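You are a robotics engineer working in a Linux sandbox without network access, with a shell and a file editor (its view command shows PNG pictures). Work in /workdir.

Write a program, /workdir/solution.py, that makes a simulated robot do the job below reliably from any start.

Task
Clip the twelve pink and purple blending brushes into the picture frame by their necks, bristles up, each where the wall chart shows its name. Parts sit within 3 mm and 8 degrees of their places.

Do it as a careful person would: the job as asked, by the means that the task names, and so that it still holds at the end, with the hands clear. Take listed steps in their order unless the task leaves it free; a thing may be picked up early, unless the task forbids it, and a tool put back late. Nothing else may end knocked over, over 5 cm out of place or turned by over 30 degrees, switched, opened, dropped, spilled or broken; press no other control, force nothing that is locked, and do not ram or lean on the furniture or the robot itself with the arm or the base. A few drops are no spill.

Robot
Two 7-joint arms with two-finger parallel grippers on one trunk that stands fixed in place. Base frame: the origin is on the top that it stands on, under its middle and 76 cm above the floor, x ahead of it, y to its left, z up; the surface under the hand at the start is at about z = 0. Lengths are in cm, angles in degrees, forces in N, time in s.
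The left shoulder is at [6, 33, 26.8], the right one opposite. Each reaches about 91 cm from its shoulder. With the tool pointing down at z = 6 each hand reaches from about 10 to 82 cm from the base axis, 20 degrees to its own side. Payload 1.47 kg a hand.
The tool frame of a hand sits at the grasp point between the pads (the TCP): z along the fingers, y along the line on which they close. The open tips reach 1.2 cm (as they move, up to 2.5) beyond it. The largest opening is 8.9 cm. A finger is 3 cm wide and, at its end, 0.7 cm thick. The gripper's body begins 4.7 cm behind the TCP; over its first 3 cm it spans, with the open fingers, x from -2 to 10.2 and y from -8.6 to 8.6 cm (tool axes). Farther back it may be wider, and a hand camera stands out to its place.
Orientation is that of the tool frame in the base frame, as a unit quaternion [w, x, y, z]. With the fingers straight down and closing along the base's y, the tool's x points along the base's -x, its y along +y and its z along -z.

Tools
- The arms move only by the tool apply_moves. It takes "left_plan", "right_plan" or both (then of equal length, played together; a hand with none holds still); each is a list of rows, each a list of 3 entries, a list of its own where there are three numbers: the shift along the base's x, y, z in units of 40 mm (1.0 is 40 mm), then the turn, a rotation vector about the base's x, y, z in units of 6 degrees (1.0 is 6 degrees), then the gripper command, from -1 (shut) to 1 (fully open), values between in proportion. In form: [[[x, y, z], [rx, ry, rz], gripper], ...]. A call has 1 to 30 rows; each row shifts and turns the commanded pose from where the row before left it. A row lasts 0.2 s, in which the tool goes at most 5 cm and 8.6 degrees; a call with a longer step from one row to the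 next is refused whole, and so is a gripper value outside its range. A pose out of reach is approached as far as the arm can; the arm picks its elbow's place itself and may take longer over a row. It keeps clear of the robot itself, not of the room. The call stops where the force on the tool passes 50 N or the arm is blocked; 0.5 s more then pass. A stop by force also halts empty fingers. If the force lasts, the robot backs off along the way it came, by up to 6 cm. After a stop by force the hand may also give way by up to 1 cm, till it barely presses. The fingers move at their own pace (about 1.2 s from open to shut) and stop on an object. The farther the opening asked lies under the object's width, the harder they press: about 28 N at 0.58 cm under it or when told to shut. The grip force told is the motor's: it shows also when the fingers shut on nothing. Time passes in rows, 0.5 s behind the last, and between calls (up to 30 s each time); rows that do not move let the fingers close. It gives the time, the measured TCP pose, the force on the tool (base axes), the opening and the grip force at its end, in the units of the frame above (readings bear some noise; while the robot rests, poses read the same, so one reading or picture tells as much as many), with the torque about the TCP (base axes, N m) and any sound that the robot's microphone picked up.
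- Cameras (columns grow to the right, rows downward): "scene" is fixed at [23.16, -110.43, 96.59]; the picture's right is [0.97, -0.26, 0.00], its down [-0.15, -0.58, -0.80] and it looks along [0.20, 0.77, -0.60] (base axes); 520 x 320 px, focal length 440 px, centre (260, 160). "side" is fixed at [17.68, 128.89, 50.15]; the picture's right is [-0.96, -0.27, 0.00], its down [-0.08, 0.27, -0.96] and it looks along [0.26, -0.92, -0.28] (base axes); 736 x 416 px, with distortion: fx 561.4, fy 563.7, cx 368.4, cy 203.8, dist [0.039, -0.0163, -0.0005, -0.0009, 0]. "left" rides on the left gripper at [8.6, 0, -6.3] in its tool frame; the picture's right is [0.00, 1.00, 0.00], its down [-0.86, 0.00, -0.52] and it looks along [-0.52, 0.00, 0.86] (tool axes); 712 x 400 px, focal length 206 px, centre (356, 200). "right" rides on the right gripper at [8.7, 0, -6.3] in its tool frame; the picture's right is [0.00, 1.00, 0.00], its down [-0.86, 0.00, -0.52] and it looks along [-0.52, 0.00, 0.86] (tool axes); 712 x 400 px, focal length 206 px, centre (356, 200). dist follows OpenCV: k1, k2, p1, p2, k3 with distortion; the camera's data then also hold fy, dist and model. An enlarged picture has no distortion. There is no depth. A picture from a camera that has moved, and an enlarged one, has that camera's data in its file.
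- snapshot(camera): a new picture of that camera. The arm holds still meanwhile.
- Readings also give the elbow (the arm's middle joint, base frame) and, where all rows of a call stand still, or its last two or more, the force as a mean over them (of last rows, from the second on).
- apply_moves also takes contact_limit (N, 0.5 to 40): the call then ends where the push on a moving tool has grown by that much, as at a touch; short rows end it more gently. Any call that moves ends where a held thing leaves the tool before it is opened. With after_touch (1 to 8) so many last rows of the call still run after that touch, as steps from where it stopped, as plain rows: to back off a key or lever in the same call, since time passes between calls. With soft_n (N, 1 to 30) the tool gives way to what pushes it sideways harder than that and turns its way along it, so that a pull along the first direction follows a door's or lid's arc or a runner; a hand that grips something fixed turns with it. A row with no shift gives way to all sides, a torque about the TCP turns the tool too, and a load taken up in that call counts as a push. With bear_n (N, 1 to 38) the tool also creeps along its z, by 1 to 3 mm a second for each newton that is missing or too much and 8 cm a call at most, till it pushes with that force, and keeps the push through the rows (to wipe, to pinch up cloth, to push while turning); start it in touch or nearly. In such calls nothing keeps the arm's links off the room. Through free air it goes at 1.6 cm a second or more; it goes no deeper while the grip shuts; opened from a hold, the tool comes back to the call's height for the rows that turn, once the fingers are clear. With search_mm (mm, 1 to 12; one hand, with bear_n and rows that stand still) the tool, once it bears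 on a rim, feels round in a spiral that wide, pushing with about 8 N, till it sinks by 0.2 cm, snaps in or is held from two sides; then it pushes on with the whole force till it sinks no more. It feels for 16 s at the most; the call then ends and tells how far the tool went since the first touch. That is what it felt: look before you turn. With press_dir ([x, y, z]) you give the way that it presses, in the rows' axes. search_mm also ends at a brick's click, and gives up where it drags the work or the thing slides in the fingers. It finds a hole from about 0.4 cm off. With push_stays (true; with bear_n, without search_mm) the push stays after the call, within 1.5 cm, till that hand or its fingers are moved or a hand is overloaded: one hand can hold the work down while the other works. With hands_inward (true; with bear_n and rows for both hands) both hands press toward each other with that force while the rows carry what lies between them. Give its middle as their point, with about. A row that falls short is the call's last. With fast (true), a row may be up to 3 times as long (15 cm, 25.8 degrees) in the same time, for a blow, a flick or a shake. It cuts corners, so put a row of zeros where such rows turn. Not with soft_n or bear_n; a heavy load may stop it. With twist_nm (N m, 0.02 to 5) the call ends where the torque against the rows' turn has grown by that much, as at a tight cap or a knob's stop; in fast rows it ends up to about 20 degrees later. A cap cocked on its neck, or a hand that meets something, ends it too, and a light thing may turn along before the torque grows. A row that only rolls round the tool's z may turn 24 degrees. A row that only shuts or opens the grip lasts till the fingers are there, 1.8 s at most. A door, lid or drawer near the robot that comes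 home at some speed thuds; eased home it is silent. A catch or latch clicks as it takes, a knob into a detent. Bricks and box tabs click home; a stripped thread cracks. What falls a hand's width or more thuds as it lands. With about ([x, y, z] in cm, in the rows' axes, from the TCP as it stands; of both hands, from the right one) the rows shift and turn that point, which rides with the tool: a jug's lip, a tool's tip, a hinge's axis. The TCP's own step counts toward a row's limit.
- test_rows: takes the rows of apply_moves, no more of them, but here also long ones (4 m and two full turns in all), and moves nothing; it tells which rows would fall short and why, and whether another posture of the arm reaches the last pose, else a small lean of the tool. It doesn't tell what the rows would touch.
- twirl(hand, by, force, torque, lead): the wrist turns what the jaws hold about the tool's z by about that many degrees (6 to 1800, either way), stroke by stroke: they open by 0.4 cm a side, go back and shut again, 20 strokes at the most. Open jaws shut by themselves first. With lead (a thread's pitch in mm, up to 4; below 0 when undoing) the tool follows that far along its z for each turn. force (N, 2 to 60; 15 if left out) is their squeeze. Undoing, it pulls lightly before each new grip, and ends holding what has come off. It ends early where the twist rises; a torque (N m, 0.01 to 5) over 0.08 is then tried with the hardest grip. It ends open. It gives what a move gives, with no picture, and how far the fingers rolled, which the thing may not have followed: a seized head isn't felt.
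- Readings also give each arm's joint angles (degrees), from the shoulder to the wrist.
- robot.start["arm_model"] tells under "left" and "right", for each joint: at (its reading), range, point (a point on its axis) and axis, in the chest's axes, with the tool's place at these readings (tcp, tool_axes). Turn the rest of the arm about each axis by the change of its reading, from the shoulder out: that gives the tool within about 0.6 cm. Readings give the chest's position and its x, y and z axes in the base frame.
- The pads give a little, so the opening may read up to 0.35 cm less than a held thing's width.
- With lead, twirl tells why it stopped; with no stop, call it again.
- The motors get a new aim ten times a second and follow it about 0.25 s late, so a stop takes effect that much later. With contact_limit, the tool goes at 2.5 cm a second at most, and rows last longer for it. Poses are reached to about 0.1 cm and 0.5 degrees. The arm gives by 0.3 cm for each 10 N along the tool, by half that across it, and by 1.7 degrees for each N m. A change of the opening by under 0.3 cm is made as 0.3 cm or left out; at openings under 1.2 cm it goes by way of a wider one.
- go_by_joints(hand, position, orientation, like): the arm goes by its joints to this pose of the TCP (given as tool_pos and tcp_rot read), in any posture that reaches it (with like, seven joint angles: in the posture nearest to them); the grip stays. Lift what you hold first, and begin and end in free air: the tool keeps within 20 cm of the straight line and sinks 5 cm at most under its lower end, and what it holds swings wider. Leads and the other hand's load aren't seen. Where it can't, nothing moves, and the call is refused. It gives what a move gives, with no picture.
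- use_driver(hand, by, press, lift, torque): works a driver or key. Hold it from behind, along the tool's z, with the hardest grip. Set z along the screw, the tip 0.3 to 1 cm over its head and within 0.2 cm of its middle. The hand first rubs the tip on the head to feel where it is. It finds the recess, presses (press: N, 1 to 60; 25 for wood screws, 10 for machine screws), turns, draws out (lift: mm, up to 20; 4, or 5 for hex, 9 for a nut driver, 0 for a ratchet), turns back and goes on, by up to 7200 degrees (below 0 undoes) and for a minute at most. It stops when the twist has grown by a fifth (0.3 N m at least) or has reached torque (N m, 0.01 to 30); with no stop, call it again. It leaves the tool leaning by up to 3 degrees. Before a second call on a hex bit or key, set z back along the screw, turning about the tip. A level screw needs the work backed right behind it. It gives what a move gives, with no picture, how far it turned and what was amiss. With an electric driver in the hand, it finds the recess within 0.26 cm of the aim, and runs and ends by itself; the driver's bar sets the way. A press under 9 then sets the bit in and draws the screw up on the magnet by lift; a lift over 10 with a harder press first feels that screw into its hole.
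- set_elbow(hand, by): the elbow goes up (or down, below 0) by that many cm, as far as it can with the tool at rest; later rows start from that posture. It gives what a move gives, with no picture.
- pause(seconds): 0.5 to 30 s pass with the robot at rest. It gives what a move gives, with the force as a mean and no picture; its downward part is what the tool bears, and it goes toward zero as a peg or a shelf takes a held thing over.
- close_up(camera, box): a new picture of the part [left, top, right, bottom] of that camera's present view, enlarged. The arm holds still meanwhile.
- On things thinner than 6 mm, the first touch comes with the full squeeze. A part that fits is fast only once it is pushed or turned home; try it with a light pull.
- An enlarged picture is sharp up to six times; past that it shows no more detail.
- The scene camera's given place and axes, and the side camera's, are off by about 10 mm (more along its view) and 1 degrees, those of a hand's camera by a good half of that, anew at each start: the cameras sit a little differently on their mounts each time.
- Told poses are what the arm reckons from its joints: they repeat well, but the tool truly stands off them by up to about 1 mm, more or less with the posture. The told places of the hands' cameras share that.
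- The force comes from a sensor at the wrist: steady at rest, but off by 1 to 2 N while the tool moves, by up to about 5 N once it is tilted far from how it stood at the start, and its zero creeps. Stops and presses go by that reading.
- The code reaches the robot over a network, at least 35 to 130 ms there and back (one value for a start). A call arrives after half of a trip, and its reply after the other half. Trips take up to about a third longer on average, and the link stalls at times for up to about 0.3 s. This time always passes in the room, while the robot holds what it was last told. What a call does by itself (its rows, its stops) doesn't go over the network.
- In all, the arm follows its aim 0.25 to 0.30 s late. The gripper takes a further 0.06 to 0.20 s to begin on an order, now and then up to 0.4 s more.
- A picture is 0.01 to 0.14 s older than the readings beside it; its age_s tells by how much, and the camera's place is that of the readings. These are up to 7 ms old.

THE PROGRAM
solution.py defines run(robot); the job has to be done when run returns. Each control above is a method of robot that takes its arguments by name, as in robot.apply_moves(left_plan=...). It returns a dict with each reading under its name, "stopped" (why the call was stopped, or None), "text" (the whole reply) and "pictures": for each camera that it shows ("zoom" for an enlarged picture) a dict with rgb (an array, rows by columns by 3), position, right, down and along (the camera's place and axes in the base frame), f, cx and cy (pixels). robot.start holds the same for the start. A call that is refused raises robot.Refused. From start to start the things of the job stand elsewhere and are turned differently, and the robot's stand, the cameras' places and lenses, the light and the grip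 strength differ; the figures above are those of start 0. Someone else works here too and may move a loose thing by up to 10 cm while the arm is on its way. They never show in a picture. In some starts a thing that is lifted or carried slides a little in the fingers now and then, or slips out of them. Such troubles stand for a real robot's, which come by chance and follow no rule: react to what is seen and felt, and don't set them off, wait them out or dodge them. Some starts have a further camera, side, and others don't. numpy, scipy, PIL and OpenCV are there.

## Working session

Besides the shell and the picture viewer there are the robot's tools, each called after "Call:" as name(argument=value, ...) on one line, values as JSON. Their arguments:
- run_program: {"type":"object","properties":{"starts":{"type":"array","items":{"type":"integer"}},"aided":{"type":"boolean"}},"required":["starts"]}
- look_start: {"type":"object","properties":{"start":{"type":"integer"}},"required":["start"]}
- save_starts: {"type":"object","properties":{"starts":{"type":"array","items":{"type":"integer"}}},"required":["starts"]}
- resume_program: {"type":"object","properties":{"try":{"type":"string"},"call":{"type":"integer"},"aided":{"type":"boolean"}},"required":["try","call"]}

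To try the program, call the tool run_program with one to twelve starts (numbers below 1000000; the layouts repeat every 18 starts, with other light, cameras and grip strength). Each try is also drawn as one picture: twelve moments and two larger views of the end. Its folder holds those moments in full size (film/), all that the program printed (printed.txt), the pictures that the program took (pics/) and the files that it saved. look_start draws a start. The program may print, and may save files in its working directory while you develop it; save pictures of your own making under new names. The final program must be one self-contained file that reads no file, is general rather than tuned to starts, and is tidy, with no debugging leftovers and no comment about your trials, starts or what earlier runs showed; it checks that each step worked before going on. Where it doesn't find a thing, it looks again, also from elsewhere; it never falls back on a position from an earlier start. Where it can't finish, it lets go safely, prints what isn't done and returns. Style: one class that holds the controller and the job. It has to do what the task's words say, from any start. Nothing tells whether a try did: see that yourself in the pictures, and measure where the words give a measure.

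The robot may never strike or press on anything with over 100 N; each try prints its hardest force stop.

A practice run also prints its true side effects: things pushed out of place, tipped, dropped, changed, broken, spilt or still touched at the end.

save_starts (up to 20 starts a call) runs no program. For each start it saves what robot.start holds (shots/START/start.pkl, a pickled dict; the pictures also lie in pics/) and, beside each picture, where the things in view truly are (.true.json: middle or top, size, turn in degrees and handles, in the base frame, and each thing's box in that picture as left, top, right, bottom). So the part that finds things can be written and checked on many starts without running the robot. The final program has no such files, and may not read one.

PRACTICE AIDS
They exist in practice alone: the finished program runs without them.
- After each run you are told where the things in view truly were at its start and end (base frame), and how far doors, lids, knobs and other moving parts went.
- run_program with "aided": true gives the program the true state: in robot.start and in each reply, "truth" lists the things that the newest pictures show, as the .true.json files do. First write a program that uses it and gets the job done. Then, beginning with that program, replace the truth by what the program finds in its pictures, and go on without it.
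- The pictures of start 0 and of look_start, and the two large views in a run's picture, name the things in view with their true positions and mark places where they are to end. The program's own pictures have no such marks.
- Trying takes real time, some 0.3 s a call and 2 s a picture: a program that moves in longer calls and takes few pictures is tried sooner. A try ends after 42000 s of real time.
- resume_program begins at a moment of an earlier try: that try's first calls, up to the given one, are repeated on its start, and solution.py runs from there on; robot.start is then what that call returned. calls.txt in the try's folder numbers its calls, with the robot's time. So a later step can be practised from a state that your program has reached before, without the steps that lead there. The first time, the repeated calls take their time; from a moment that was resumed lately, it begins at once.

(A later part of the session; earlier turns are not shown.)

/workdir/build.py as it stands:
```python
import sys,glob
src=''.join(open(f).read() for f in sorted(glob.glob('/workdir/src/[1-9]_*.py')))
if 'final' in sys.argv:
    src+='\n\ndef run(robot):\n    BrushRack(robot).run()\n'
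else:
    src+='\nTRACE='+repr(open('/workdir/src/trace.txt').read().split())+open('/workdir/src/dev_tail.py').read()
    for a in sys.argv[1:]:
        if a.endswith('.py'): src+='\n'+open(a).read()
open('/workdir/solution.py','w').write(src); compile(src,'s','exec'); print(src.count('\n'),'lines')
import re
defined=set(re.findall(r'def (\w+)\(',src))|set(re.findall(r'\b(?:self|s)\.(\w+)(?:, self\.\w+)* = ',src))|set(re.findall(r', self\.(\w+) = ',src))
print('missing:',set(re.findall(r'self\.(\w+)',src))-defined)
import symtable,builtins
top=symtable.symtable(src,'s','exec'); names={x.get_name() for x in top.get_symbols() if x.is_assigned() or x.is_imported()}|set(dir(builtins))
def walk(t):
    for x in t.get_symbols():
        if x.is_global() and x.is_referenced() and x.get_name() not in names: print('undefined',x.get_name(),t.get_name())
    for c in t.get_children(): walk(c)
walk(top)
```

```bash
cd /workdir; cat src/5_job.py src/6_handling.py; cat src/dev_tail.py; cat src/trace.txt; cat tmp/smoke.py
```

```text
    # ---------------------------------------------------------------- getting to know the scene

    def read_chart(self):
        """Reads the twelve cells of the chart on the wall ahead."""
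        for hand, x, y, z in (('right', 48, 2, 30), ('left', 48, 12, 30), ('right', 50, -8, 32), ('left', 42, 4, 34)):
            self.make_room(hand, np.array([x, y]))
            if not self.travel(hand, np.array([x, y, z, 0, -68, 0.0])):
                continue
            area = self.printed_area(self.snapshot(hand))
            cells = None if area is None else self.chart_cells(self.close_up(hand, area))
            self.names = [self.name_in(cell) for cell in cells or []]
            if self.names and all(name is not None for name in self.names):
                return
        raise RuntimeError('the chart could not be read')

    def calibrate(self, hand):
        """Finds how a hand's camera sits on its mount, from views of its side of the table. Gives these views."""
        views, side = [], SIDE[hand]
        for shift in (0, -6, 6):
            self.make_room(hand, np.array([32, (28 + shift) * side]))
            for x, y, z, yaw, pitch in SURVEY:
                if self.travel(hand, np.array([x, (y + shift) * side, z, yaw * side, pitch, 0.0])):
                    views.append(self.snapshot(hand))
            mount = self.solve_mount(views)
            if mount is not None:
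                self.mount[hand] = mount
                return [self.correct(view, mount) for view in views]
        raise RuntimeError(f'the {hand} camera could not be calibrated')

    def nearer_hand(self, place):
        return min(SIDE, key=lambda hand: np.linalg.norm(place[:2] - self.shoulder(hand)))

    def find_frame(self, hand):
        """Looks for the frame from above. Gives the view."""
        places = [np.array([46.0, y]) for y in (4, -8, 16)]
        for place in places if self.frame is None else [self.frame] + places:
            view = self.look_at(hand, place, 38)
            frame = self.fit_frame(view, self.frame_in(view)) if view else None
            if frame is not None:
                self.frame = frame
                return view
        raise RuntimeError('the frame was not found')

    def find_clips(self):
        """Finds the two rows of six clips, each of which lies about where the necks of a row of brushes come."""
        hand = self.nearer_hand(self.frame)
        width = FRAME_INSIDE[1] / 2 - 1
        for x in NECK + np.array([1, -1]) * FRAME_INSIDE[0] / 4:
            for ahead, height in ((4, 18), (8, 20), (-3, 17), (2, 23)):
                if self.look_at(hand, to_base(self.frame, [x + ahead, 0, 0]), height) is None:
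                    continue
                view = self.close_up(hand, to_base(self.frame, corners([x - 3, x + 3], [-width, width], [0])))
                row = self.clips_in(view, x)
                if len(row) == 6:
                    self.clips += row
                    break
            else:
                raise RuntimeError('the clips were not found')

    def read_label(self, view, pose):
        """How well the label of a brush at this pose matches each cell of the chart."""
        label = self.lettering(view, pose)
        return np.array([self.likeness(label, name) for name in self.names])

    def note_brushes(self, view, place, radius):
        """Brings the list of loose brushes up to date with what a view shows about a place."""
        def shown(pose):
            axis = to_base(pose, grid(np.linspace(-7.5, 7.5, 7), [-1, 1], 0))
            return np.abs(pose[:2] - place[:2]).max() < radius and self.visible(view, axis).all()

        found = [brush for brush in self.brushes_in(view, place, radius) if shown(brush.pose) and not any(
            self.overlap(brush.pose, other.pose) for other in self.clipped.values())]
        for old, new in product(self.brushes, found):
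            if np.abs(difference(old.pose, new.pose)[:4] / [1, 1, 1, 8]).max() < 0.8:
                new.reading, new.failed = old.reading, old.failed
        self.brushes = found + [old for old in self.brushes if not shown(old.pose) and not any(
            self.overlap(old.pose, new.pose) for new in found)]

    def look_around(self, place, height=25, radius=14):
        """Looks for brushes about a place, and reads the labels of those that are new."""
        hand = self.nearer_hand(place)
        view = self.look_at(hand, place, height)
        if view is None:
            return None
        self.note_brushes(view, place, radius)
        for brush in self.brushes:
            if brush.reading is None and np.linalg.norm(brush.pose[:2] - place[:2]) < radius:
                label = to_base(brush.pose, corners([-7.5, 0.5], [-1, 1], [0.4]))
                brush.reading = self.read_label(self.close_up(hand, label), brush.pose)
        return view

    def prepare(self):
        self.read_chart()
        views = self.calibrate('right') + self.calibrate('left')
        views.append(self.find_frame('right'))
        self.find_clips()
        for side, (x, y) in product(SIDE.values(), ((36, 30), (20, 30))):
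            views.append(self.look_around(np.array([x, y * side], float), 28))
        self.free = self.room_in(self.top_view([view for view in views if view]))

    def named(self, index):
        """The loose brush whose label gives the name in this cell of the chart."""
        brushes = [b for b in self.brushes if b.reading is not None and b.reading.argmax() == index]
        brush = max(brushes, key=lambda b: b.reading[index], default=None)
        return brush if brush and brush.reading[index] > 0.48 else None

    def find(self, index):
        """Looks for the brush that belongs in a clip until it lies in the middle of the view."""
        brush = self.named(index)
        last = brush or self.last_seen.get(index)
        last = last.pose[:2] if last else self.frame[:2]
        places = [last] + sorted(corners([24, 40, 56], [-44, -22, 0, 22, 44], [0])[:, :2],
                                 key=lambda place: np.linalg.norm(place - last))
        for _ in range(len(places) + 6):
            if brush is None and not places:
                break
            place = brush.pose[:2] if brush else places.pop(0)
            self.look_around(place, 22 if brush else 30)
            known, brush = brush, self.named(index)
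            if known and brush and np.linalg.norm(brush.pose[:2] - place) < 3:
                self.last_seen[index] = brush
                return brush
        raise RuntimeError('the brush was not found')

    # ---------------------------------------------------------------- taking and laying down

    def obstacles(self, brush):
        """Points of the other brushes, the frame and the clips near a brush."""
        span = np.arange(-10, 10, 0.15)
        x, y, _ = to_local(self.frame, brush.pose[:3])
        frame = grid(x + span, y + span, 0.0).reshape(-1, 3)
        frame[:, 2] = rim_height(frame)
        for clip in self.clips:
            frame[(np.abs(frame[:, :2] - clip[:2] + [0, 0.1]) < [0.4, 1.0]).all(1), 2] = 1.0
        frame = frame[(np.abs(frame[:, :2]) < np.array(FRAME_INSIDE) / 2 + RIM_WIDTH).all(1)]
        others = [other for other in self.brushes + list(self.clipped.values())
                  if other is not brush and np.linalg.norm(other.pose[:2] - brush.pose[:2]) < 18]
        return np.vstack([to_base(self.frame, frame)] + [to_base(other.pose, SURFACE) for other in others])

    def fingers_at(self, brush, grasp, obstacles):
        """For a grasp: the tool's pose, the opening, and the least room that this leaves beside a finger."""
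        along, yaw, pitch = grasp
        middle = np.r_[to_base(brush.pose, [along, 0, 0]), brush.pose[3:5], 0]
        depth = np.clip(middle[2] - self.floor_at(middle[:3]), BRUSH_AXIS, 1.0) - TIP_HEIGHT
        corner = turn([yaw, pitch, 0]) @ [1.5 * np.sign(pitch), 0, -FINGER_TIP]
        tool = compose(middle, np.r_[[0, 0, -depth] - corner, yaw, pitch, 0])

        def beside(points):
            x, y, z = to_local(tool, points).T
            near = (np.abs(x) < 1.65) & (z > -FINGER_TIP)
            return y[near], np.where(z[near] + FINGER_TIP > 1.3, 1.4, FINGER_THICKNESS)

        own, _ = beside(to_base(brush.pose, SURFACE))
        y, thickness = beside(obstacles)
        gaps = np.array([np.min((-y - thickness)[y <= 0], initial=9) + own.min(),
                         np.min((y - thickness)[y > 0], initial=9) - own.max()])
        low, high = np.array([own.min(), own.max()]) + np.clip(gaps / 2, 0.08, 0.45) * [-1, 1]
        return compose(tool, np.array([0, (low + high) / 2, 0, 0, 0, 0])), high - low, gaps.min() / 2

    def choose_grasp(self, hand, brush, grasps):
        """The handiest grasp that is in reach and has not failed on a brush as it lies."""
        obstacles, options = self.obstacles(brush), []
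        for grasp in grasps:
            tool, _, room = self.fingers_at(brush, grasp, obstacles)
            along, yaw, pitch = grasp
            cost = 0.1 * abs(along - GRIP) if grasp in CLIPPING_GRASPS else (
                1 + 0.05 * abs(along) + 0.02 * abs(pitch) + 0.1 * (yaw == 0))
            cost += 2 * max(0.3 - room, 0) + 10 * (room < 0.1) + 20 * brush.failed.count(grasp)
            options.append((cost, grasp, tool))
        for _, grasp, tool in sorted(options, key=lambda option: option[0]):
            if self.reaches(hand, *self.route(hand, backed(tool, *VIEWING), CRUISE), tool):
                return grasp
        raise RuntimeError('the brush is out of reach')

    def take(self, hand, brush, grasps):
        """Takes hold of a brush as it lies, after a close look at it."""
        grasp = self.choose_grasp(hand, brush, grasps)
        brush.failed.append(grasp)
        tool, self.grip[hand], _ = self.fingers_at(brush, grasp, self.obstacles(brush))
        require(self.travel(hand, backed(tool, *VIEWING)), 'the hand did not get above the brush')
        view = self.close_up(hand, around(brush.pose, width=4))
        pose, quality = self.fit_level(view, brush.pose)
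        require(quality > 0.25, 'the brush is no longer where it was')
        brush.pose = pose
        for other in self.brushes:
            if other is not brush and np.linalg.norm(other.pose[:2] - pose[:2]) < 6:
                refined, quality = self.fit([view], other.pose, 0.15 * LEVEL)
                other.pose = refined if quality > 0.35 else other.pose
        tool, opening, _ = self.fingers_at(brush, grasp, self.obstacles(brush))
        if abs(opening - self.grip[hand]) > 0.3:
            self.set_grip(hand, opening)
        self.move(hand, backed(tool, 4.5), backed(tool, 1.6))
        self.move(hand, tool, stride=0.2, contact_limit=3)
        if self.pose(hand)[2] > tool[2] + 0.3 or not 0.3 < self.set_grip(hand, 0) < 2.8:
            self.set_grip(hand, opening)
            self.move(hand, backed(tool, 4.5))
            raise RuntimeError('the fingers did not get the brush')
        self.brushes = [other for other in self.brushes if other is not brush]
        self.note_hold(hand, brush, grasp)

    def note_hold(self, hand, brush, grasp):
        """Notes how a brush sits in the fingers, which have drawn it into line with them."""
        brush.hand, brush.grasp, brush.held = hand, grasp, compose(invert(self.pose(hand)), brush.pose)
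        brush.held[[1, 3]] = 0, grasp[1]
        self.carried = brush

    def let_go(self, hand):
        """Opens just wide enough to free the carried brush, and backs off."""
        brush, self.carried = self.carried, None
        brush.failed = []
        self.brushes.append(brush)
        self.set_grip(hand, max(self.now[hand + '_opening'] + 0.7, 1.8))
        self.move(hand, backed(self.pose(hand), 3.5), backed(self.pose(hand), *VIEWING), stride=2.0)

    def free_spots(self, hand, side):
        """Poses for a brush on the bare table within this hand's easy reach, the nearest first.

        With a side other than 0, only those on that side of the frame's middle.
        """
        spots = corners(np.arange(12, 66, 2), np.arange(-56, 57, 2), np.arange(-90, 91, 30))
        along = np.linspace(-6.5, 6.5, 7) * np.exp(1j * np.radians(spots[:, 2:]))
        axes = np.stack([spots[:, :1] + along.real, spots[:, 1:2] + along.imag, 0 * along.real], -1)
        in_frame = to_local(self.frame, axes)[..., :2]
        room = np.minimum(self.pick(self.free, (axes - TABLE[0, 0])[..., 1::-1] / CELL),
                          (np.abs(in_frame) - np.array(FRAME_INSIDE) / 2).max(-1) - RIM_WIDTH)
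        for other in self.brushes:
            x, y, _ = np.moveaxis(to_local(unrolled(other.pose), axes), -1, 0)
            room = np.minimum(room, np.hypot(np.maximum(np.abs(x) - 6.5, 0), y) - 1.2)
        distance = np.linalg.norm(axes[:, 1, :2] - self.shoulder(hand), axis=1)
        cost = (np.linalg.norm(spots[:, :2] - self.carried.pose[:2], axis=1) + 0.05 * np.abs(spots[:, 2])
                + 15 * np.maximum(3.2 - room.min(1), 0))
        good = np.flatnonzero((room.min(1) > 2.2) & (distance > 20) & (distance < 58) & (side * (in_frame[:, 3, 1] - 3 * side) >= 0))
        return [np.array([x, y, 0, yaw, 0, 0]) for x, y, yaw in spots[good[cost[good].argsort()]]]

    def tool_over(self, spot):
        """The tool's pose that sets the carried brush down on a spot, as flat and upright as the hand can lean."""
        held = self.carried.held
        tool = compose(spot + [0, 0, 0, 0, 0, held[5] * (abs(held[5]) > 60)], invert(held))
        tool[4:] = np.clip(tool[4:], [-25, -20], [55, 20])
        tips = corners([-1.5, 1.5], [-1.7, 1.7], [-FINGER_TIP])
        return raised(tool, tool[2] - to_base(tool, np.r_[to_base(held, SURFACE), tips])[:, 2].min())

    def lay_down(self, hand, side=0):
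        """Lays the carried brush on a free spot of the table."""
        require(self.rise(hand, CARRY), 'the brush could not be lifted')
        tried = []
        for spot in self.free_spots(hand, side):
            if len(tried) == 8 or any(np.linalg.norm(spot[:2] - other[:2]) < 4 for other in tried):
                continue
            tried.append(spot)
            tool = self.tool_over(spot)
            above = raised(tool, tool[2] + 3)
            if not self.reaches(hand, *self.route(hand, above, CARRY), tool):
                continue
            self.make_room(hand, spot)
            if self.travel(hand, above, CARRY):
                self.move(hand, raised(tool, tool[2] - 0.3), stride=0.3, contact_limit=2.5)
                if self.pose(hand)[2] < tool[2] + 1.2:
                    return self.let_go(hand)
        raise RuntimeError('there is no room to lay the brush down')

    # ---------------------------------------------------------------- holding the frame

    def hold_frame(self, hand, index):
        """Presses the rim down on this hand's side, in line with a clip, so that clipping won't shove the frame."""
        if self.holder == (hand, index // 6) and self.now[hand + '_force'][2] > 0.6 * HOLD_DOWN:
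            return
        self.find_frame(hand)
        side = SIDE[hand]
        spot = compose(self.frame, np.array([self.clips[index][0], side * (FRAME_INSIDE[1] / 2 + 2.2),
                                             RIM - BACKING + FINGER_TIP, -90 * side, min(-12 * side, 0), 0]))
        self.grip[hand] = 0.0
        require(self.travel(hand, raised(spot, spot[2] + 1.5)), 'the hand did not get above the rim')
        self.holder = (hand, index // 6)
        self.move(hand, raised(spot, spot[2] - 1.2), stride=0.2, contact_limit=3)
        require(abs(self.pose(hand)[2] - spot[2]) < 0.9, 'the rim was not felt')
        self.call('apply_moves', **{hand + '_plan': [self.row(hand)] * 4}, bear_n=HOLD_DOWN, push_stays=True,
                  press_dir=[0, 0, -1])
        require(self.now[hand + '_force'][2] > 0.6 * HOLD_DOWN, 'the frame is not held')

    def release_frame(self, hand):
        if self.holder and self.holder[0] == hand:
            self.holder = None
            self.rise(hand, CRUISE)

    # ---------------------------------------------------------------- clipping

    def neck_error(self, index, pose):
        """How far a brush at this pose is from sitting in a clip: along, across, in height and in yaw."""
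        clip = compose(self.frame, self.clips[index])
        neck = to_local(clip, to_base(pose, [NECK, 0, 0])) - [0, SEAT, BRUSH_AXIS]
        return np.r_[neck, wrap(pose[3] - clip[3])]

    def is_seated(self, index, pose, slack):
        along, across, _, yaw = self.neck_error(index, pose)
        return np.hypot(along, across) < slack and abs(yaw) < 15 * slack

    def at_clip(self, index, pose):
        """Whether a brush at this pose has its neck under a clip's tongue, so that it must not be lifted."""
        along, across, height, yaw = self.neck_error(index, pose)
        return abs(along) < 1.2 and -1.35 < across < 0.6 and height < 0.4 and abs(yaw) < 25 and abs(pose[5]) < 30

    def tool_for_neck(self, index, across):
        """The tool's pose that has the carried brush's neck lowest at this place across a clip.

        Near the rim the brush is tilted, so that it and the fingertips just clear the slope.
        """
        brush, clip = self.carried, self.clips[index]
        outside = self.now[brush.hand + '_opening'] / 2 + FINGER_THICKNESS + 0.05
        tips = to_local(brush.held, corners([-1.5, 1.5], [-outside, -1, 1, outside], [-FINGER_TIP - 0.05]))
        points = np.r_[SURFACE[SURFACE[:, 2] < 0.3][::3], tips] - [NECK, 0, 0]
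        neck, tilts = to_base(clip, [0, across, 0]), corners([0, -2, -4], np.arange(0, 5), np.arange(0, -21, -2))
        angles = tilts + [0.7 * clip[3], 0, 0]
        placed = points @ turn(angles).transpose(0, 2, 1) + neck
        heights = (rim_height(placed) - placed[..., 2]).max(1)
        best = (heights + np.abs(tilts) @ [0.02, 0.02, 0.004]).argmin()
        pose = compose(np.r_[neck[:2], heights[best], angles[best]], np.array([-NECK, 0, 0, 0, 0, 0]))
        return compose(compose(self.frame, pose), invert(brush.held))

    def sight(self, hand, index, brush):
        """Measures a brush and its clip in one picture, and takes the frame to have shifted with the clip."""
        view = self.close_up(hand, around(brush.pose, width=4))
        expected = compose(self.frame, self.clips[index])
        clip, share = self.clip_near(view, expected, 1.2)
        if share < 0.24:
            self.release_frame(OTHER[hand])
            raise RuntimeError('the clip is not where it was')
        self.frame[:2] += clip[:2] - expected[:2]
        pose, quality = self.fit([view], brush.pose, LEVEL)
        if quality < 0.35:
            pose, quality = max((pose, quality), self.fit_level(view, brush.pose), key=lambda result: result[1])
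        require(quality > 0.2, 'the brush does not sit as it should')
        if brush is self.carried:
            # The fingers hide much of the handle, so a small shift along it is more likely an error of the fit.
            along = to_local(pose, brush.pose[:3])[0]
            pose = compose(pose, np.array([along * (abs(along) < 0.3), 0, 0, 0, 0, 0]))
            brush.held = compose(invert(self.pose(hand)), pose)
        brush.pose = pose

    def feel_neck(self, hand, index):
        """Touches the top of the tongue with the neck, which tells how far the brush has tipped in the fingers."""
        brush, tool = self.carried, self.tool_for_neck(index, 0.25)
        height = tool[2] + ON_TONGUE
        self.move(hand, raised(tool, height + 1.8))
        self.move(hand, raised(tool, height - 0.5), stride=0.15, contact_limit=2.5)
        tip = np.degrees((self.pose(hand)[2] - height) / (NECK - brush.grasp[0]))
        require(-4 < tip < 11, 'the brush has tipped too far in the fingers')
        brush.held = compose(brush.held, about(np.array([brush.grasp[0], 0, 0]), [0, tip, 0]))

    def bring_to_clip(self, hand, index):
        """Carries the brush to its clip and sets it down before the mouth."""
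        require(self.rise(hand, CARRY), 'the brush could not be lifted')
        hover = self.tool_for_neck(index, MOUTH) + [0, -0.7, 3, 0, 0, 0]
        require(self.travel(hand, hover, CARRY), 'the hand did not get above the clip')
        self.sight(hand, index, self.carried)
        self.feel_neck(hand, index)
        here, mouth = self.pose(hand), self.tool_for_neck(index, MOUTH)
        clear = max(here[2], mouth[2]) + 0.8
        self.move(hand, raised(here, clear), raised(mouth, clear), stride=1.0)
        self.move(hand, mouth, stride=0.2, contact_limit=2.5)
        require(self.pose(hand)[2] < mouth[2] + 0.25, 'something is in the way before the clip')

    def seat(self, hand, index):
        """Slides the neck of the carried brush under the tongue until it is seen to sit in its place, and lets go."""
        brush = self.carried
        try:
            self.sight(hand, index, brush)
            for _ in range(3):
                across = SEAT + self.neck_error(index, brush.pose)[1]
                stops = [stop for stop in (MOUTH, -1.2, -0.8, -0.4) if stop > across - 0.2] + [SEAT + 0.03]
                path = [self.tool_for_neck(index, stop) for stop in stops]
                moved = self.move(hand, *path, stride=0.15, contact_limit=12)
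                self.sight(hand, index, brush)
                if not moved or self.is_seated(index, brush.pose, 0.14):
                    break
        finally:
            if self.carried:
                self.let_go(hand)

    def inspect(self, hand, index, brush):
        """Looks at a brush that has been let go. It counts as clipped only if it sits in its place."""
        self.clipped.pop(index, None)
        if not any(brush is other for other in self.brushes):
            self.brushes.append(brush)
        brush.pose = np.r_[brush.pose[:2], BACKING + BRUSH_AXIS, brush.pose[3], 0, 0]
        self.sight(hand, index, brush)
        require(self.is_seated(index, brush.pose, 0.26), 'the brush does not sit in its place')
        self.brushes = [other for other in self.brushes if other is not brush]
        self.clipped[index] = brush

    # ---------------------------------------------------------------- the job

    def hand_at(self, place):
        """The hand on whose side of the frame's middle a place is."""
        return 'left' if to_local(self.frame, place[:3])[1] > 0 else 'right'

    def advance(self, index):
        """Clips a brush in if it lies handy for that, or else lays it so that it does."""
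        brush = self.find(index)
        y = self.clips[index][1]
        side = np.sign(y) * (abs(y) > 6.5)       # an outer clip leaves only one hand room to hold the frame
        hand, at_clip = self.hand_at(brush.pose), self.at_clip(index, brush.pose)
        direct = SIDE[hand] != -side
        if direct:
            self.hold_frame(OTHER[hand], index)
        self.take(hand, brush, CLIPPING_GRASPS if at_clip else GRASPS)
        if not (direct and brush.grasp in CLIPPING_GRASPS):
            return self.lay_down(hand, side)
        if not at_clip:
            self.bring_to_clip(hand, index)
        self.seat(hand, index)
        self.inspect(hand, index, brush)

    def fill(self, index):
        """Works at one clip until its brush sits in it, or too many attempts have gone by."""
        for _ in range(10):
            try:
                if self.carried:
                    self.lay_down(self.carried.hand)
                self.advance(index)
            except (RuntimeError, self.robot.Refused) as trouble:
                print(f'Clip {index + 1}: {trouble}.')
            if index in self.clipped:
                return

    def run(self):
        self.prepare()
        rows, hand = [list(range(6)), list(range(6, 12))], 'left'
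        while any(rows):
            def hand_for(row):
                brush = self.named(row[0])
                return self.hand_at(brush.pose) if brush else None
            row = max((row for row in rows if row), key=lambda row: hand_for(row) == hand)
            hand, index = hand_for(row), row.pop(0)
            self.fill(index)
        for hand in SIDE:
            self.park(hand)


import pickle, time, traceback, sys, os
np.set_printoptions(suppress=True, precision=2, linewidth=220)
T0 = time.time()
LOG = open('log.txt', 'w')
def log(*a):
    print(*a, file=LOG, flush=True)

class Dev(BrushRack):
    def __init__(s, robot):
        super().__init__(robot); s.views = []; s.true = None; s.n = 0
    def call(s, name, **kw):
        s.n += 1
        r = super().call(name, **kw) if not s.carried else s.call2(name, kw)
        if r.get('truth') is not None: s.true = r['truth']
        if r['stopped'] and ('as much as was asked' not in str(r['stopped']) or kw.get('contact_limit', 0) > 5): log('   STOP', s.now['clock'], name, str(r['stopped'])[:260])
        if name == 'go_by_joints': log('   BY JOINTS', kw['hand'], np.round(kw['position'], 1), np.round(s.now[kw['hand'] + '_joint angles']))
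        for k in r:
            if 'sound' in k and r[k]: log('   SOUND', s.now['clock'], r[k])
        return r
    def call2(s, name, kw):
        try: return super().call(name, **kw)
        except RuntimeError:
            log('   SLIP', s.now['clock'], s.now['stopped'], s.pose('left'), s.pose('right')); raise
    def view_of(s, hand, picture):
        v = super().view_of(hand, picture)
        f = sys._getframe(2); v.tag = f.f_code.co_name + '<' + f.f_back.f_code.co_name
        v.hand = hand; v.truth = s.true; v.clock = s.now['clock']; v.k = len(s.views); v.joints = s.now[hand + '_joint angles']
        v.carried = None if s.carried is None else {k: np.copy(x) for k, x in vars(s.carried).items() if isinstance(x, np.ndarray)}
        v.frame = np.copy(s.frame)
        s.views.append(v); return v
    def tb(s):
        return np.array([(*t['centre'], t['yaw'], t['tilt']) for t in s.true or [] if t['name'] == 'blending brush']).reshape(-1, 5)
    def dump(s):
        out = []
        for v in s.views:
            d = dict(vars(v)); d['edges'] = None; d['rgb'] = cv2.imencode('.png', v.rgb)[1]; out.append(d)
        plain = lambda L: [vars(b) for b in L]
        pickle.dump(dict(views=out, mount=s.mount, names=s.names, frame=s.frame, clips=s.clips, free=s.free,
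                         brushes=plain(s.brushes)), open('dev.pkl', 'wb'))

    def sight(s, hand, index, brush):
        f0 = s.frame.copy()
        super().sight(hand, index, brush)
        log('      sight', s.neck_error(index, brush.pose), 'frame+', (s.frame - f0)[:2], 'held', brush.held, 'op', s.now[hand + '_opening'], 'F', s.now[hand + '_force'], 'Fh', s.now[OTHER[hand] + '_force'], 'q', np.round(s.q, 2))
        s.err(brush.pose)
    def clip_near(s, *a):
        r = super().clip_near(*a); s.q = [r[1], 0]; return r
    def advance(s, index):
        if getattr(s, 'troubles', 0) >= getattr(s, 'patience', 4): raise KeyError('too many troubles')
        try: super().advance(index)
        except RuntimeError as e:
            s.troubles = getattr(s, 'troubles', 0) + 1; log(f"  {s.now['clock']:.0f}s v{len(s.views)-1} TROUBLE {e}"); raise
    def fit(s, *a):
        r = super().fit(*a); s.q = [getattr(s, 'q', [0])[0], r[1]]; return r
    def feel_neck(s, hand, index):
        h = s.carried.held.copy()
        try: super().feel_neck(hand, index)
        finally:
            if s.carried: log('      tip', (s.carried.held - h)[4].round(2), 'F', s.now[hand + '_force'], 'tool', s.pose(hand), 'q', np.round(s.now[hand + '_joint angles']))
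    def err(s, pose, tag=''):
        t = s.tb()
        if len(t):
            c = to_base(pose, [0, 0, 0.62]); k = np.linalg.norm(t[:, :3] - c, axis=1).argmin()
            log('         true', tag, t[k], 'seen-true', np.r_[c - t[k, :3], wrap(pose[3] - t[k, 3])])
    def take(s, hand, brush, g):
        super().take(hand, brush, g); log(f"   {s.now['clock']:.0f}s v{len(s.views)-1} take", hand, brush.pose, brush.grasp, 'op', s.now[hand + '_opening'], 'q', np.round(s.q[1], 2)); s.err(brush.pose, 'take')

def traced(name):
    f = getattr(BrushRack, name)
    def g(s, *a, **k):
        def short(x):
            if isinstance(x, SimpleNamespace): return f'v{x.k}' if hasattr(x, 'k') else 'B' + str(getattr(x, 'pose', ''))
            if isinstance(x, (list, tuple)): return '[' + ','.join(short(y) for y in x[:7]) + ']'
            if isinstance(x, np.ndarray) and x.size > 20: return 'A'
            if isinstance(x, (float, np.floating)): return f'{x:.2f}'
            return str(x)
        s.depth = getattr(s, 'depth', 0) + 1
        try: r = getattr(super(Dev, s), name)(*a, **k)
        except Exception as e:
            log(' ' * s.depth + f"{s.now['clock']:.0f}s v{len(s.views) - 1} {name} FAILED {e}"); raise
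        finally: s.depth -= 1
        log(' ' * s.depth + f"{s.now['clock']:.0f}s [{time.time() - T0:.0f}] v{len(s.views) - 1} {name}({', '.join(short(x) for x in a)}) -> {short(r)}")
        return r
    setattr(Dev, name, g)
for n in TRACE: traced(n)

def run(robot):
    d = Dev(robot); t = time.time()
    try:
        d.run()
    except Exception:
        traceback.print_exc(file=sys.stdout); log(traceback.format_exc())
    finally:
        log('mount', d.mount, 'frame', d.frame)
        if d.clips: log('clips', np.array([compose(d.frame, c) for c in d.clips])[:, [0, 1, 3]].ravel())
        for b in d.brushes: log('loose', b.pose, round(b.quality, 2), None if b.reading is None else (int(b.reading.argmax()), np.sort(b.reading)[-2:]))
        print('real', round(time.time() - t), 'clock', d.now['clock'], 'views', len(d.views), 'calls', d.n)
        d.dump()
solve_mount fit_frame look_around lay_down fill hold_framedef _run(s):
    s.prepare()
    for i in (0, 3): s.fill(i)
Dev.run = _run
```

```bash
cd /workdir; python build.py tmp/smoke.py
```

```text
1335 lines
missing: set()
undefined __class__ g
```

Call:
run_program(starts=[38,39], aided=true)

```text
start 38: the program ran to its end; ended at 253 s after 209 calls; force stops 0; side effects: frame is still touched; picture: runs/018_start38/film.png
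truly, at the start (base frame, cm): blending brush middle [37.4, 35.5, 1.2], turned -1.0 degrees; blending brush middle [37.8, 31.9, 1.2], turned 8.0 degrees; blending brush middle [36.8, 27.4, 1.2], turned -9.0 degrees; blending brush middle [32.5, -17.9, 1.2], turned 9.0 degrees; blending brush middle [33.7, -21.0, 1.2], turned -5.0 degrees; blending brush middle [32.8, -24.4, 1.2], turned -1.0 degrees; blending brush middle [21.1, 36.4, 1.2], turned -42.0 degrees; blending brush middle [18.5, -24.8, 1.2], turned -82.0 degrees; blending brush middle [32.6, -27.3, 1.2], turned 1.0 degrees; blending brush middle [32.9, -30.3, 1.2], turned 5.0 degrees; blending brush middle [39.8, -38.0, 1.2], turned 7.0 degrees; blending brush middle [32.2, -32.9, 1.2], turned 4.0 degrees; sixth lower clip tongue middle [40.4, -5.7, 1.6], turned to -0.0 degrees (shut 0.0, open 28.0); fifth lower clip tongue middle [40.7, -2.1, 1.6], turned to -0.0 degrees (shut 0.0, open 28.0); fourth lower clip tongue middle [40.6, 1.6, 1.6], turned to -0.0 degrees (shut 0.0, open 28.0); third lower clip tongue middle [40.5, 5.5, 1.6], turned to -0.0 degrees (shut 0.0, open 28.0)
truly, at the end (base frame, cm): blending brush middle [52.9, 14.8, 2.1], turned 2.0 degrees; blending brush middle [37.8, 31.9, 1.2], turned 8.0 degrees; blending brush middle [36.8, 27.4, 1.2], turned -9.0 degrees; blending brush middle [53.1, 1.2, 2.1], turned 0.0 degrees; blending brush middle [33.7, -21.0, 1.2], turned -5.0 degrees; blending brush middle [32.8, -24.4, 1.2], turned -1.0 degrees; blending brush middle [21.1, 36.4, 1.2], turned -42.0 degrees; blending brush middle [18.5, -24.8, 1.2], turned -82.0 degrees; blending brush middle [32.6, -27.3, 1.2], turned 1.0 degrees; blending brush middle [32.9, -30.3, 1.2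], turned 5.0 degrees; blending brush middle [39.8, -38.0, 1.2], turned 7.0 degrees; blending brush middle [32.2, -32.9, 1.2], turned 4.0 degrees; first upper clip tongue middle [56.0, 14.7, 1.6], turned to -0.0 degrees (shut 0.0, open 28.0); fourth lower clip tongue middle [41.0, 1.8, 1.6], turned to -0.0 degrees (shut 0.0, open 28.0); ornate picture frame middle [46.4, 4.2, 0.9], turned -89.0 degrees; fifth lower clip tongue middle [41.0, -1.9, 1.7], turned to -0.0 degrees (shut 0.0, open 28.0)
truly, parts that move: sixth lower clip tongue turns from 0 (shut) to 28 (open) degrees: -0 at the start, -0 to -0 on the way, -0 at the end; fifth lower clip tongue turns from 0 (shut) to 28 (open) degrees: -0 at the start, -0 to -0 on the way, -0 at the end; fourth lower clip tongue turns from 0 (shut) to 28 (open) degrees: -0 at the start, -0 to -0 on the way, -0 at the end; third lower clip tongue turns from 0 (shut) to 28 (open) degrees: -0 at the start, -0 to -0 on the way, -0 at the end; loose clip tongue turns from 0 (shut) to 28 (open) degrees: -0 at the start, -0 to -0 on the way, -0 at the end; loose clip tongue turns from 0 (shut) to 28 (open) degrees: -0 at the start, -0 to -0 on the way, -0 at the end; loose clip tongue turns from 0 (shut) to 28 (open) degrees: -0 at the start, -0 to -0 on the way, -0 at the end; third upper clip tongue turns from 0 (shut) to 28 (open) degrees: -0 at the start, -0 to -0 on the way, -0 at the end
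solution.py:681: RuntimeWarning: divide by zero encountered in divide
  height = middle + thickness * np.sqrt(np.maximum(1 - (across / width) ** 2, 0))
Clip 1: the brush has tipped too far in the fingers.
Clip 1: the brush does not sit in its place.
real 810 clock 252.4 views 63 calls 159

start 39: the program ran to its end; ended at 249 s after 195 calls; force stops 0; side effects: frame is still touched; picture: runs/018_start39/film.png
truly, at the start (base frame, cm): blending brush middle [37.4, 40.5, 1.2], turned -1.0 degrees; blending brush middle [37.8, 36.9, 1.2], turned 8.0 degrees; blending brush middle [36.6, 32.6, 1.2], turned -11.0 degrees; blending brush middle [32.5, -12.9, 1.2], turned 9.0 degrees; blending brush middle [33.7, -16.0, 1.2], turned -5.0 degrees; blending brush middle [32.8, -19.4, 1.2], turned -1.0 degrees; blending brush middle [19.5, 39.7, 1.2], turned -109.0 degrees; blending brush middle [19.5, -19.3, 1.2], turned 74.0 degrees; blending brush middle [32.6, -22.3, 1.2], turned 1.0 degrees; blending brush middle [32.9, -25.3, 1.2], turned 5.0 degrees; blending brush middle [41.2, -33.6, 1.2], turned 33.0 degrees; blending brush middle [32.2, -27.9, 1.2], turned 4.0 degrees; blending brush middle [37.1, 44.2, 1.2], turned -1.0 degrees; sixth lower clip tongue middle [40.4, -0.7, 1.6], turned to -0.0 degrees (shut 0.0, open 28.0); fifth lower clip tongue middle [40.7, 2.9, 1.6], turned to -0.0 degrees (shut 0.0, open 28.0); backing paper middle [50.7, 38.4, 0.1], its own corners [[49.6, 39.3, 0.3], [49.5, 37.7, 0.3], [51.9, 37.5, 0.1], [52.0, 39.0, 0.1]], 100% lying open
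truly, at the end (base frame, cm): blending brush middle [52.9, 19.7, 2.1], turned 2.0 degrees; blending brush middle [37.8, 36.9, 1.2], turned 8.0 degrees; blending brush middle [36.6, 32.6, 1.2], turned -11.0 degrees; blending brush middle [53.0, 6.2, 2.1], turned 0.0 degrees; blending brush middle [33.7, -16.0, 1.2], turned -5.0 degrees; blending brush middle [32.8, -19.4, 1.2], turned -1.0 degrees; blending brush middle [19.5, 39.7, 1.2], turned -109.0 degrees; blending brush middle [19.5, -19.3, 1.2], turned 74.0 degrees; blending brush middle [32.6, -22.3, 1.2], turned 1.0 degrees; blending brush middle [32.9, -25.3, 1.2], turned 5.0 degrees; blending brush middle [41.2, -33.6, 1.2], turned 33.0 degrees; blending brush middle [32.2, -27.9, 1.2], turned 4.0 degrees; first upper clip tongue middle [56.0, 19.6, 1.6], turned to -0.0 degrees (shut 0.0, open 28.0); ornate picture frame middle [46.4, 9.1, 0.9], turned -90.0 degrees; fourth lower clip tongue middle [40.9, 6.7, 1.6], turned to -0.0 degrees (shut 0.0, open 28.0); fifth lower clip tongue middle [41.0, 3.0, 1.7], turned to -0.0 degrees (shut 0.0, open 28.0)
truly, parts that move: sixth lower clip tongue turns from 0 (shut) to 28 (open) degrees: -0 at the start, -0 to -0 on the way, -0 at the end; fifth lower clip tongue turns from 0 (shut) to 28 (open) degrees: -0 at the start, -0 to -0 on the way, -0 at the end; loose clip tongue turns from 0 (shut) to 28 (open) degrees: -0 at the start, -0 to -0 on the way, -0 at the end; loose clip tongue turns from 0 (shut) to 28 (open) degrees: -0 at the start, -0 to -0 on the way, -0 at the end; loose clip tongue turns from 0 (shut) to 28 (open) degrees: -0 at the start, -0 to -0 on the way, -0 at the end; first lower clip tongue turns from 0 (shut) to 28 (open) degrees: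 -0 at the start, -0 to -0 on the way, -0 at the end; second lower clip tongue turns from 0 (shut) to 28 (open) degrees: -0 at the start, -0 to -0 on the way, -0 at the end; third upper clip tongue turns from 0 (shut) to 28 (open) degrees: -0 at the start, -0 to -0 on the way, -0 at the end
solution.py:681: RuntimeWarning: divide by zero encountered in divide
  height = middle + thickness * np.sqrt(np.maximum(1 - (across / width) ** 2, 0))
real 705 clock 249.3 views 62 calls 145
```

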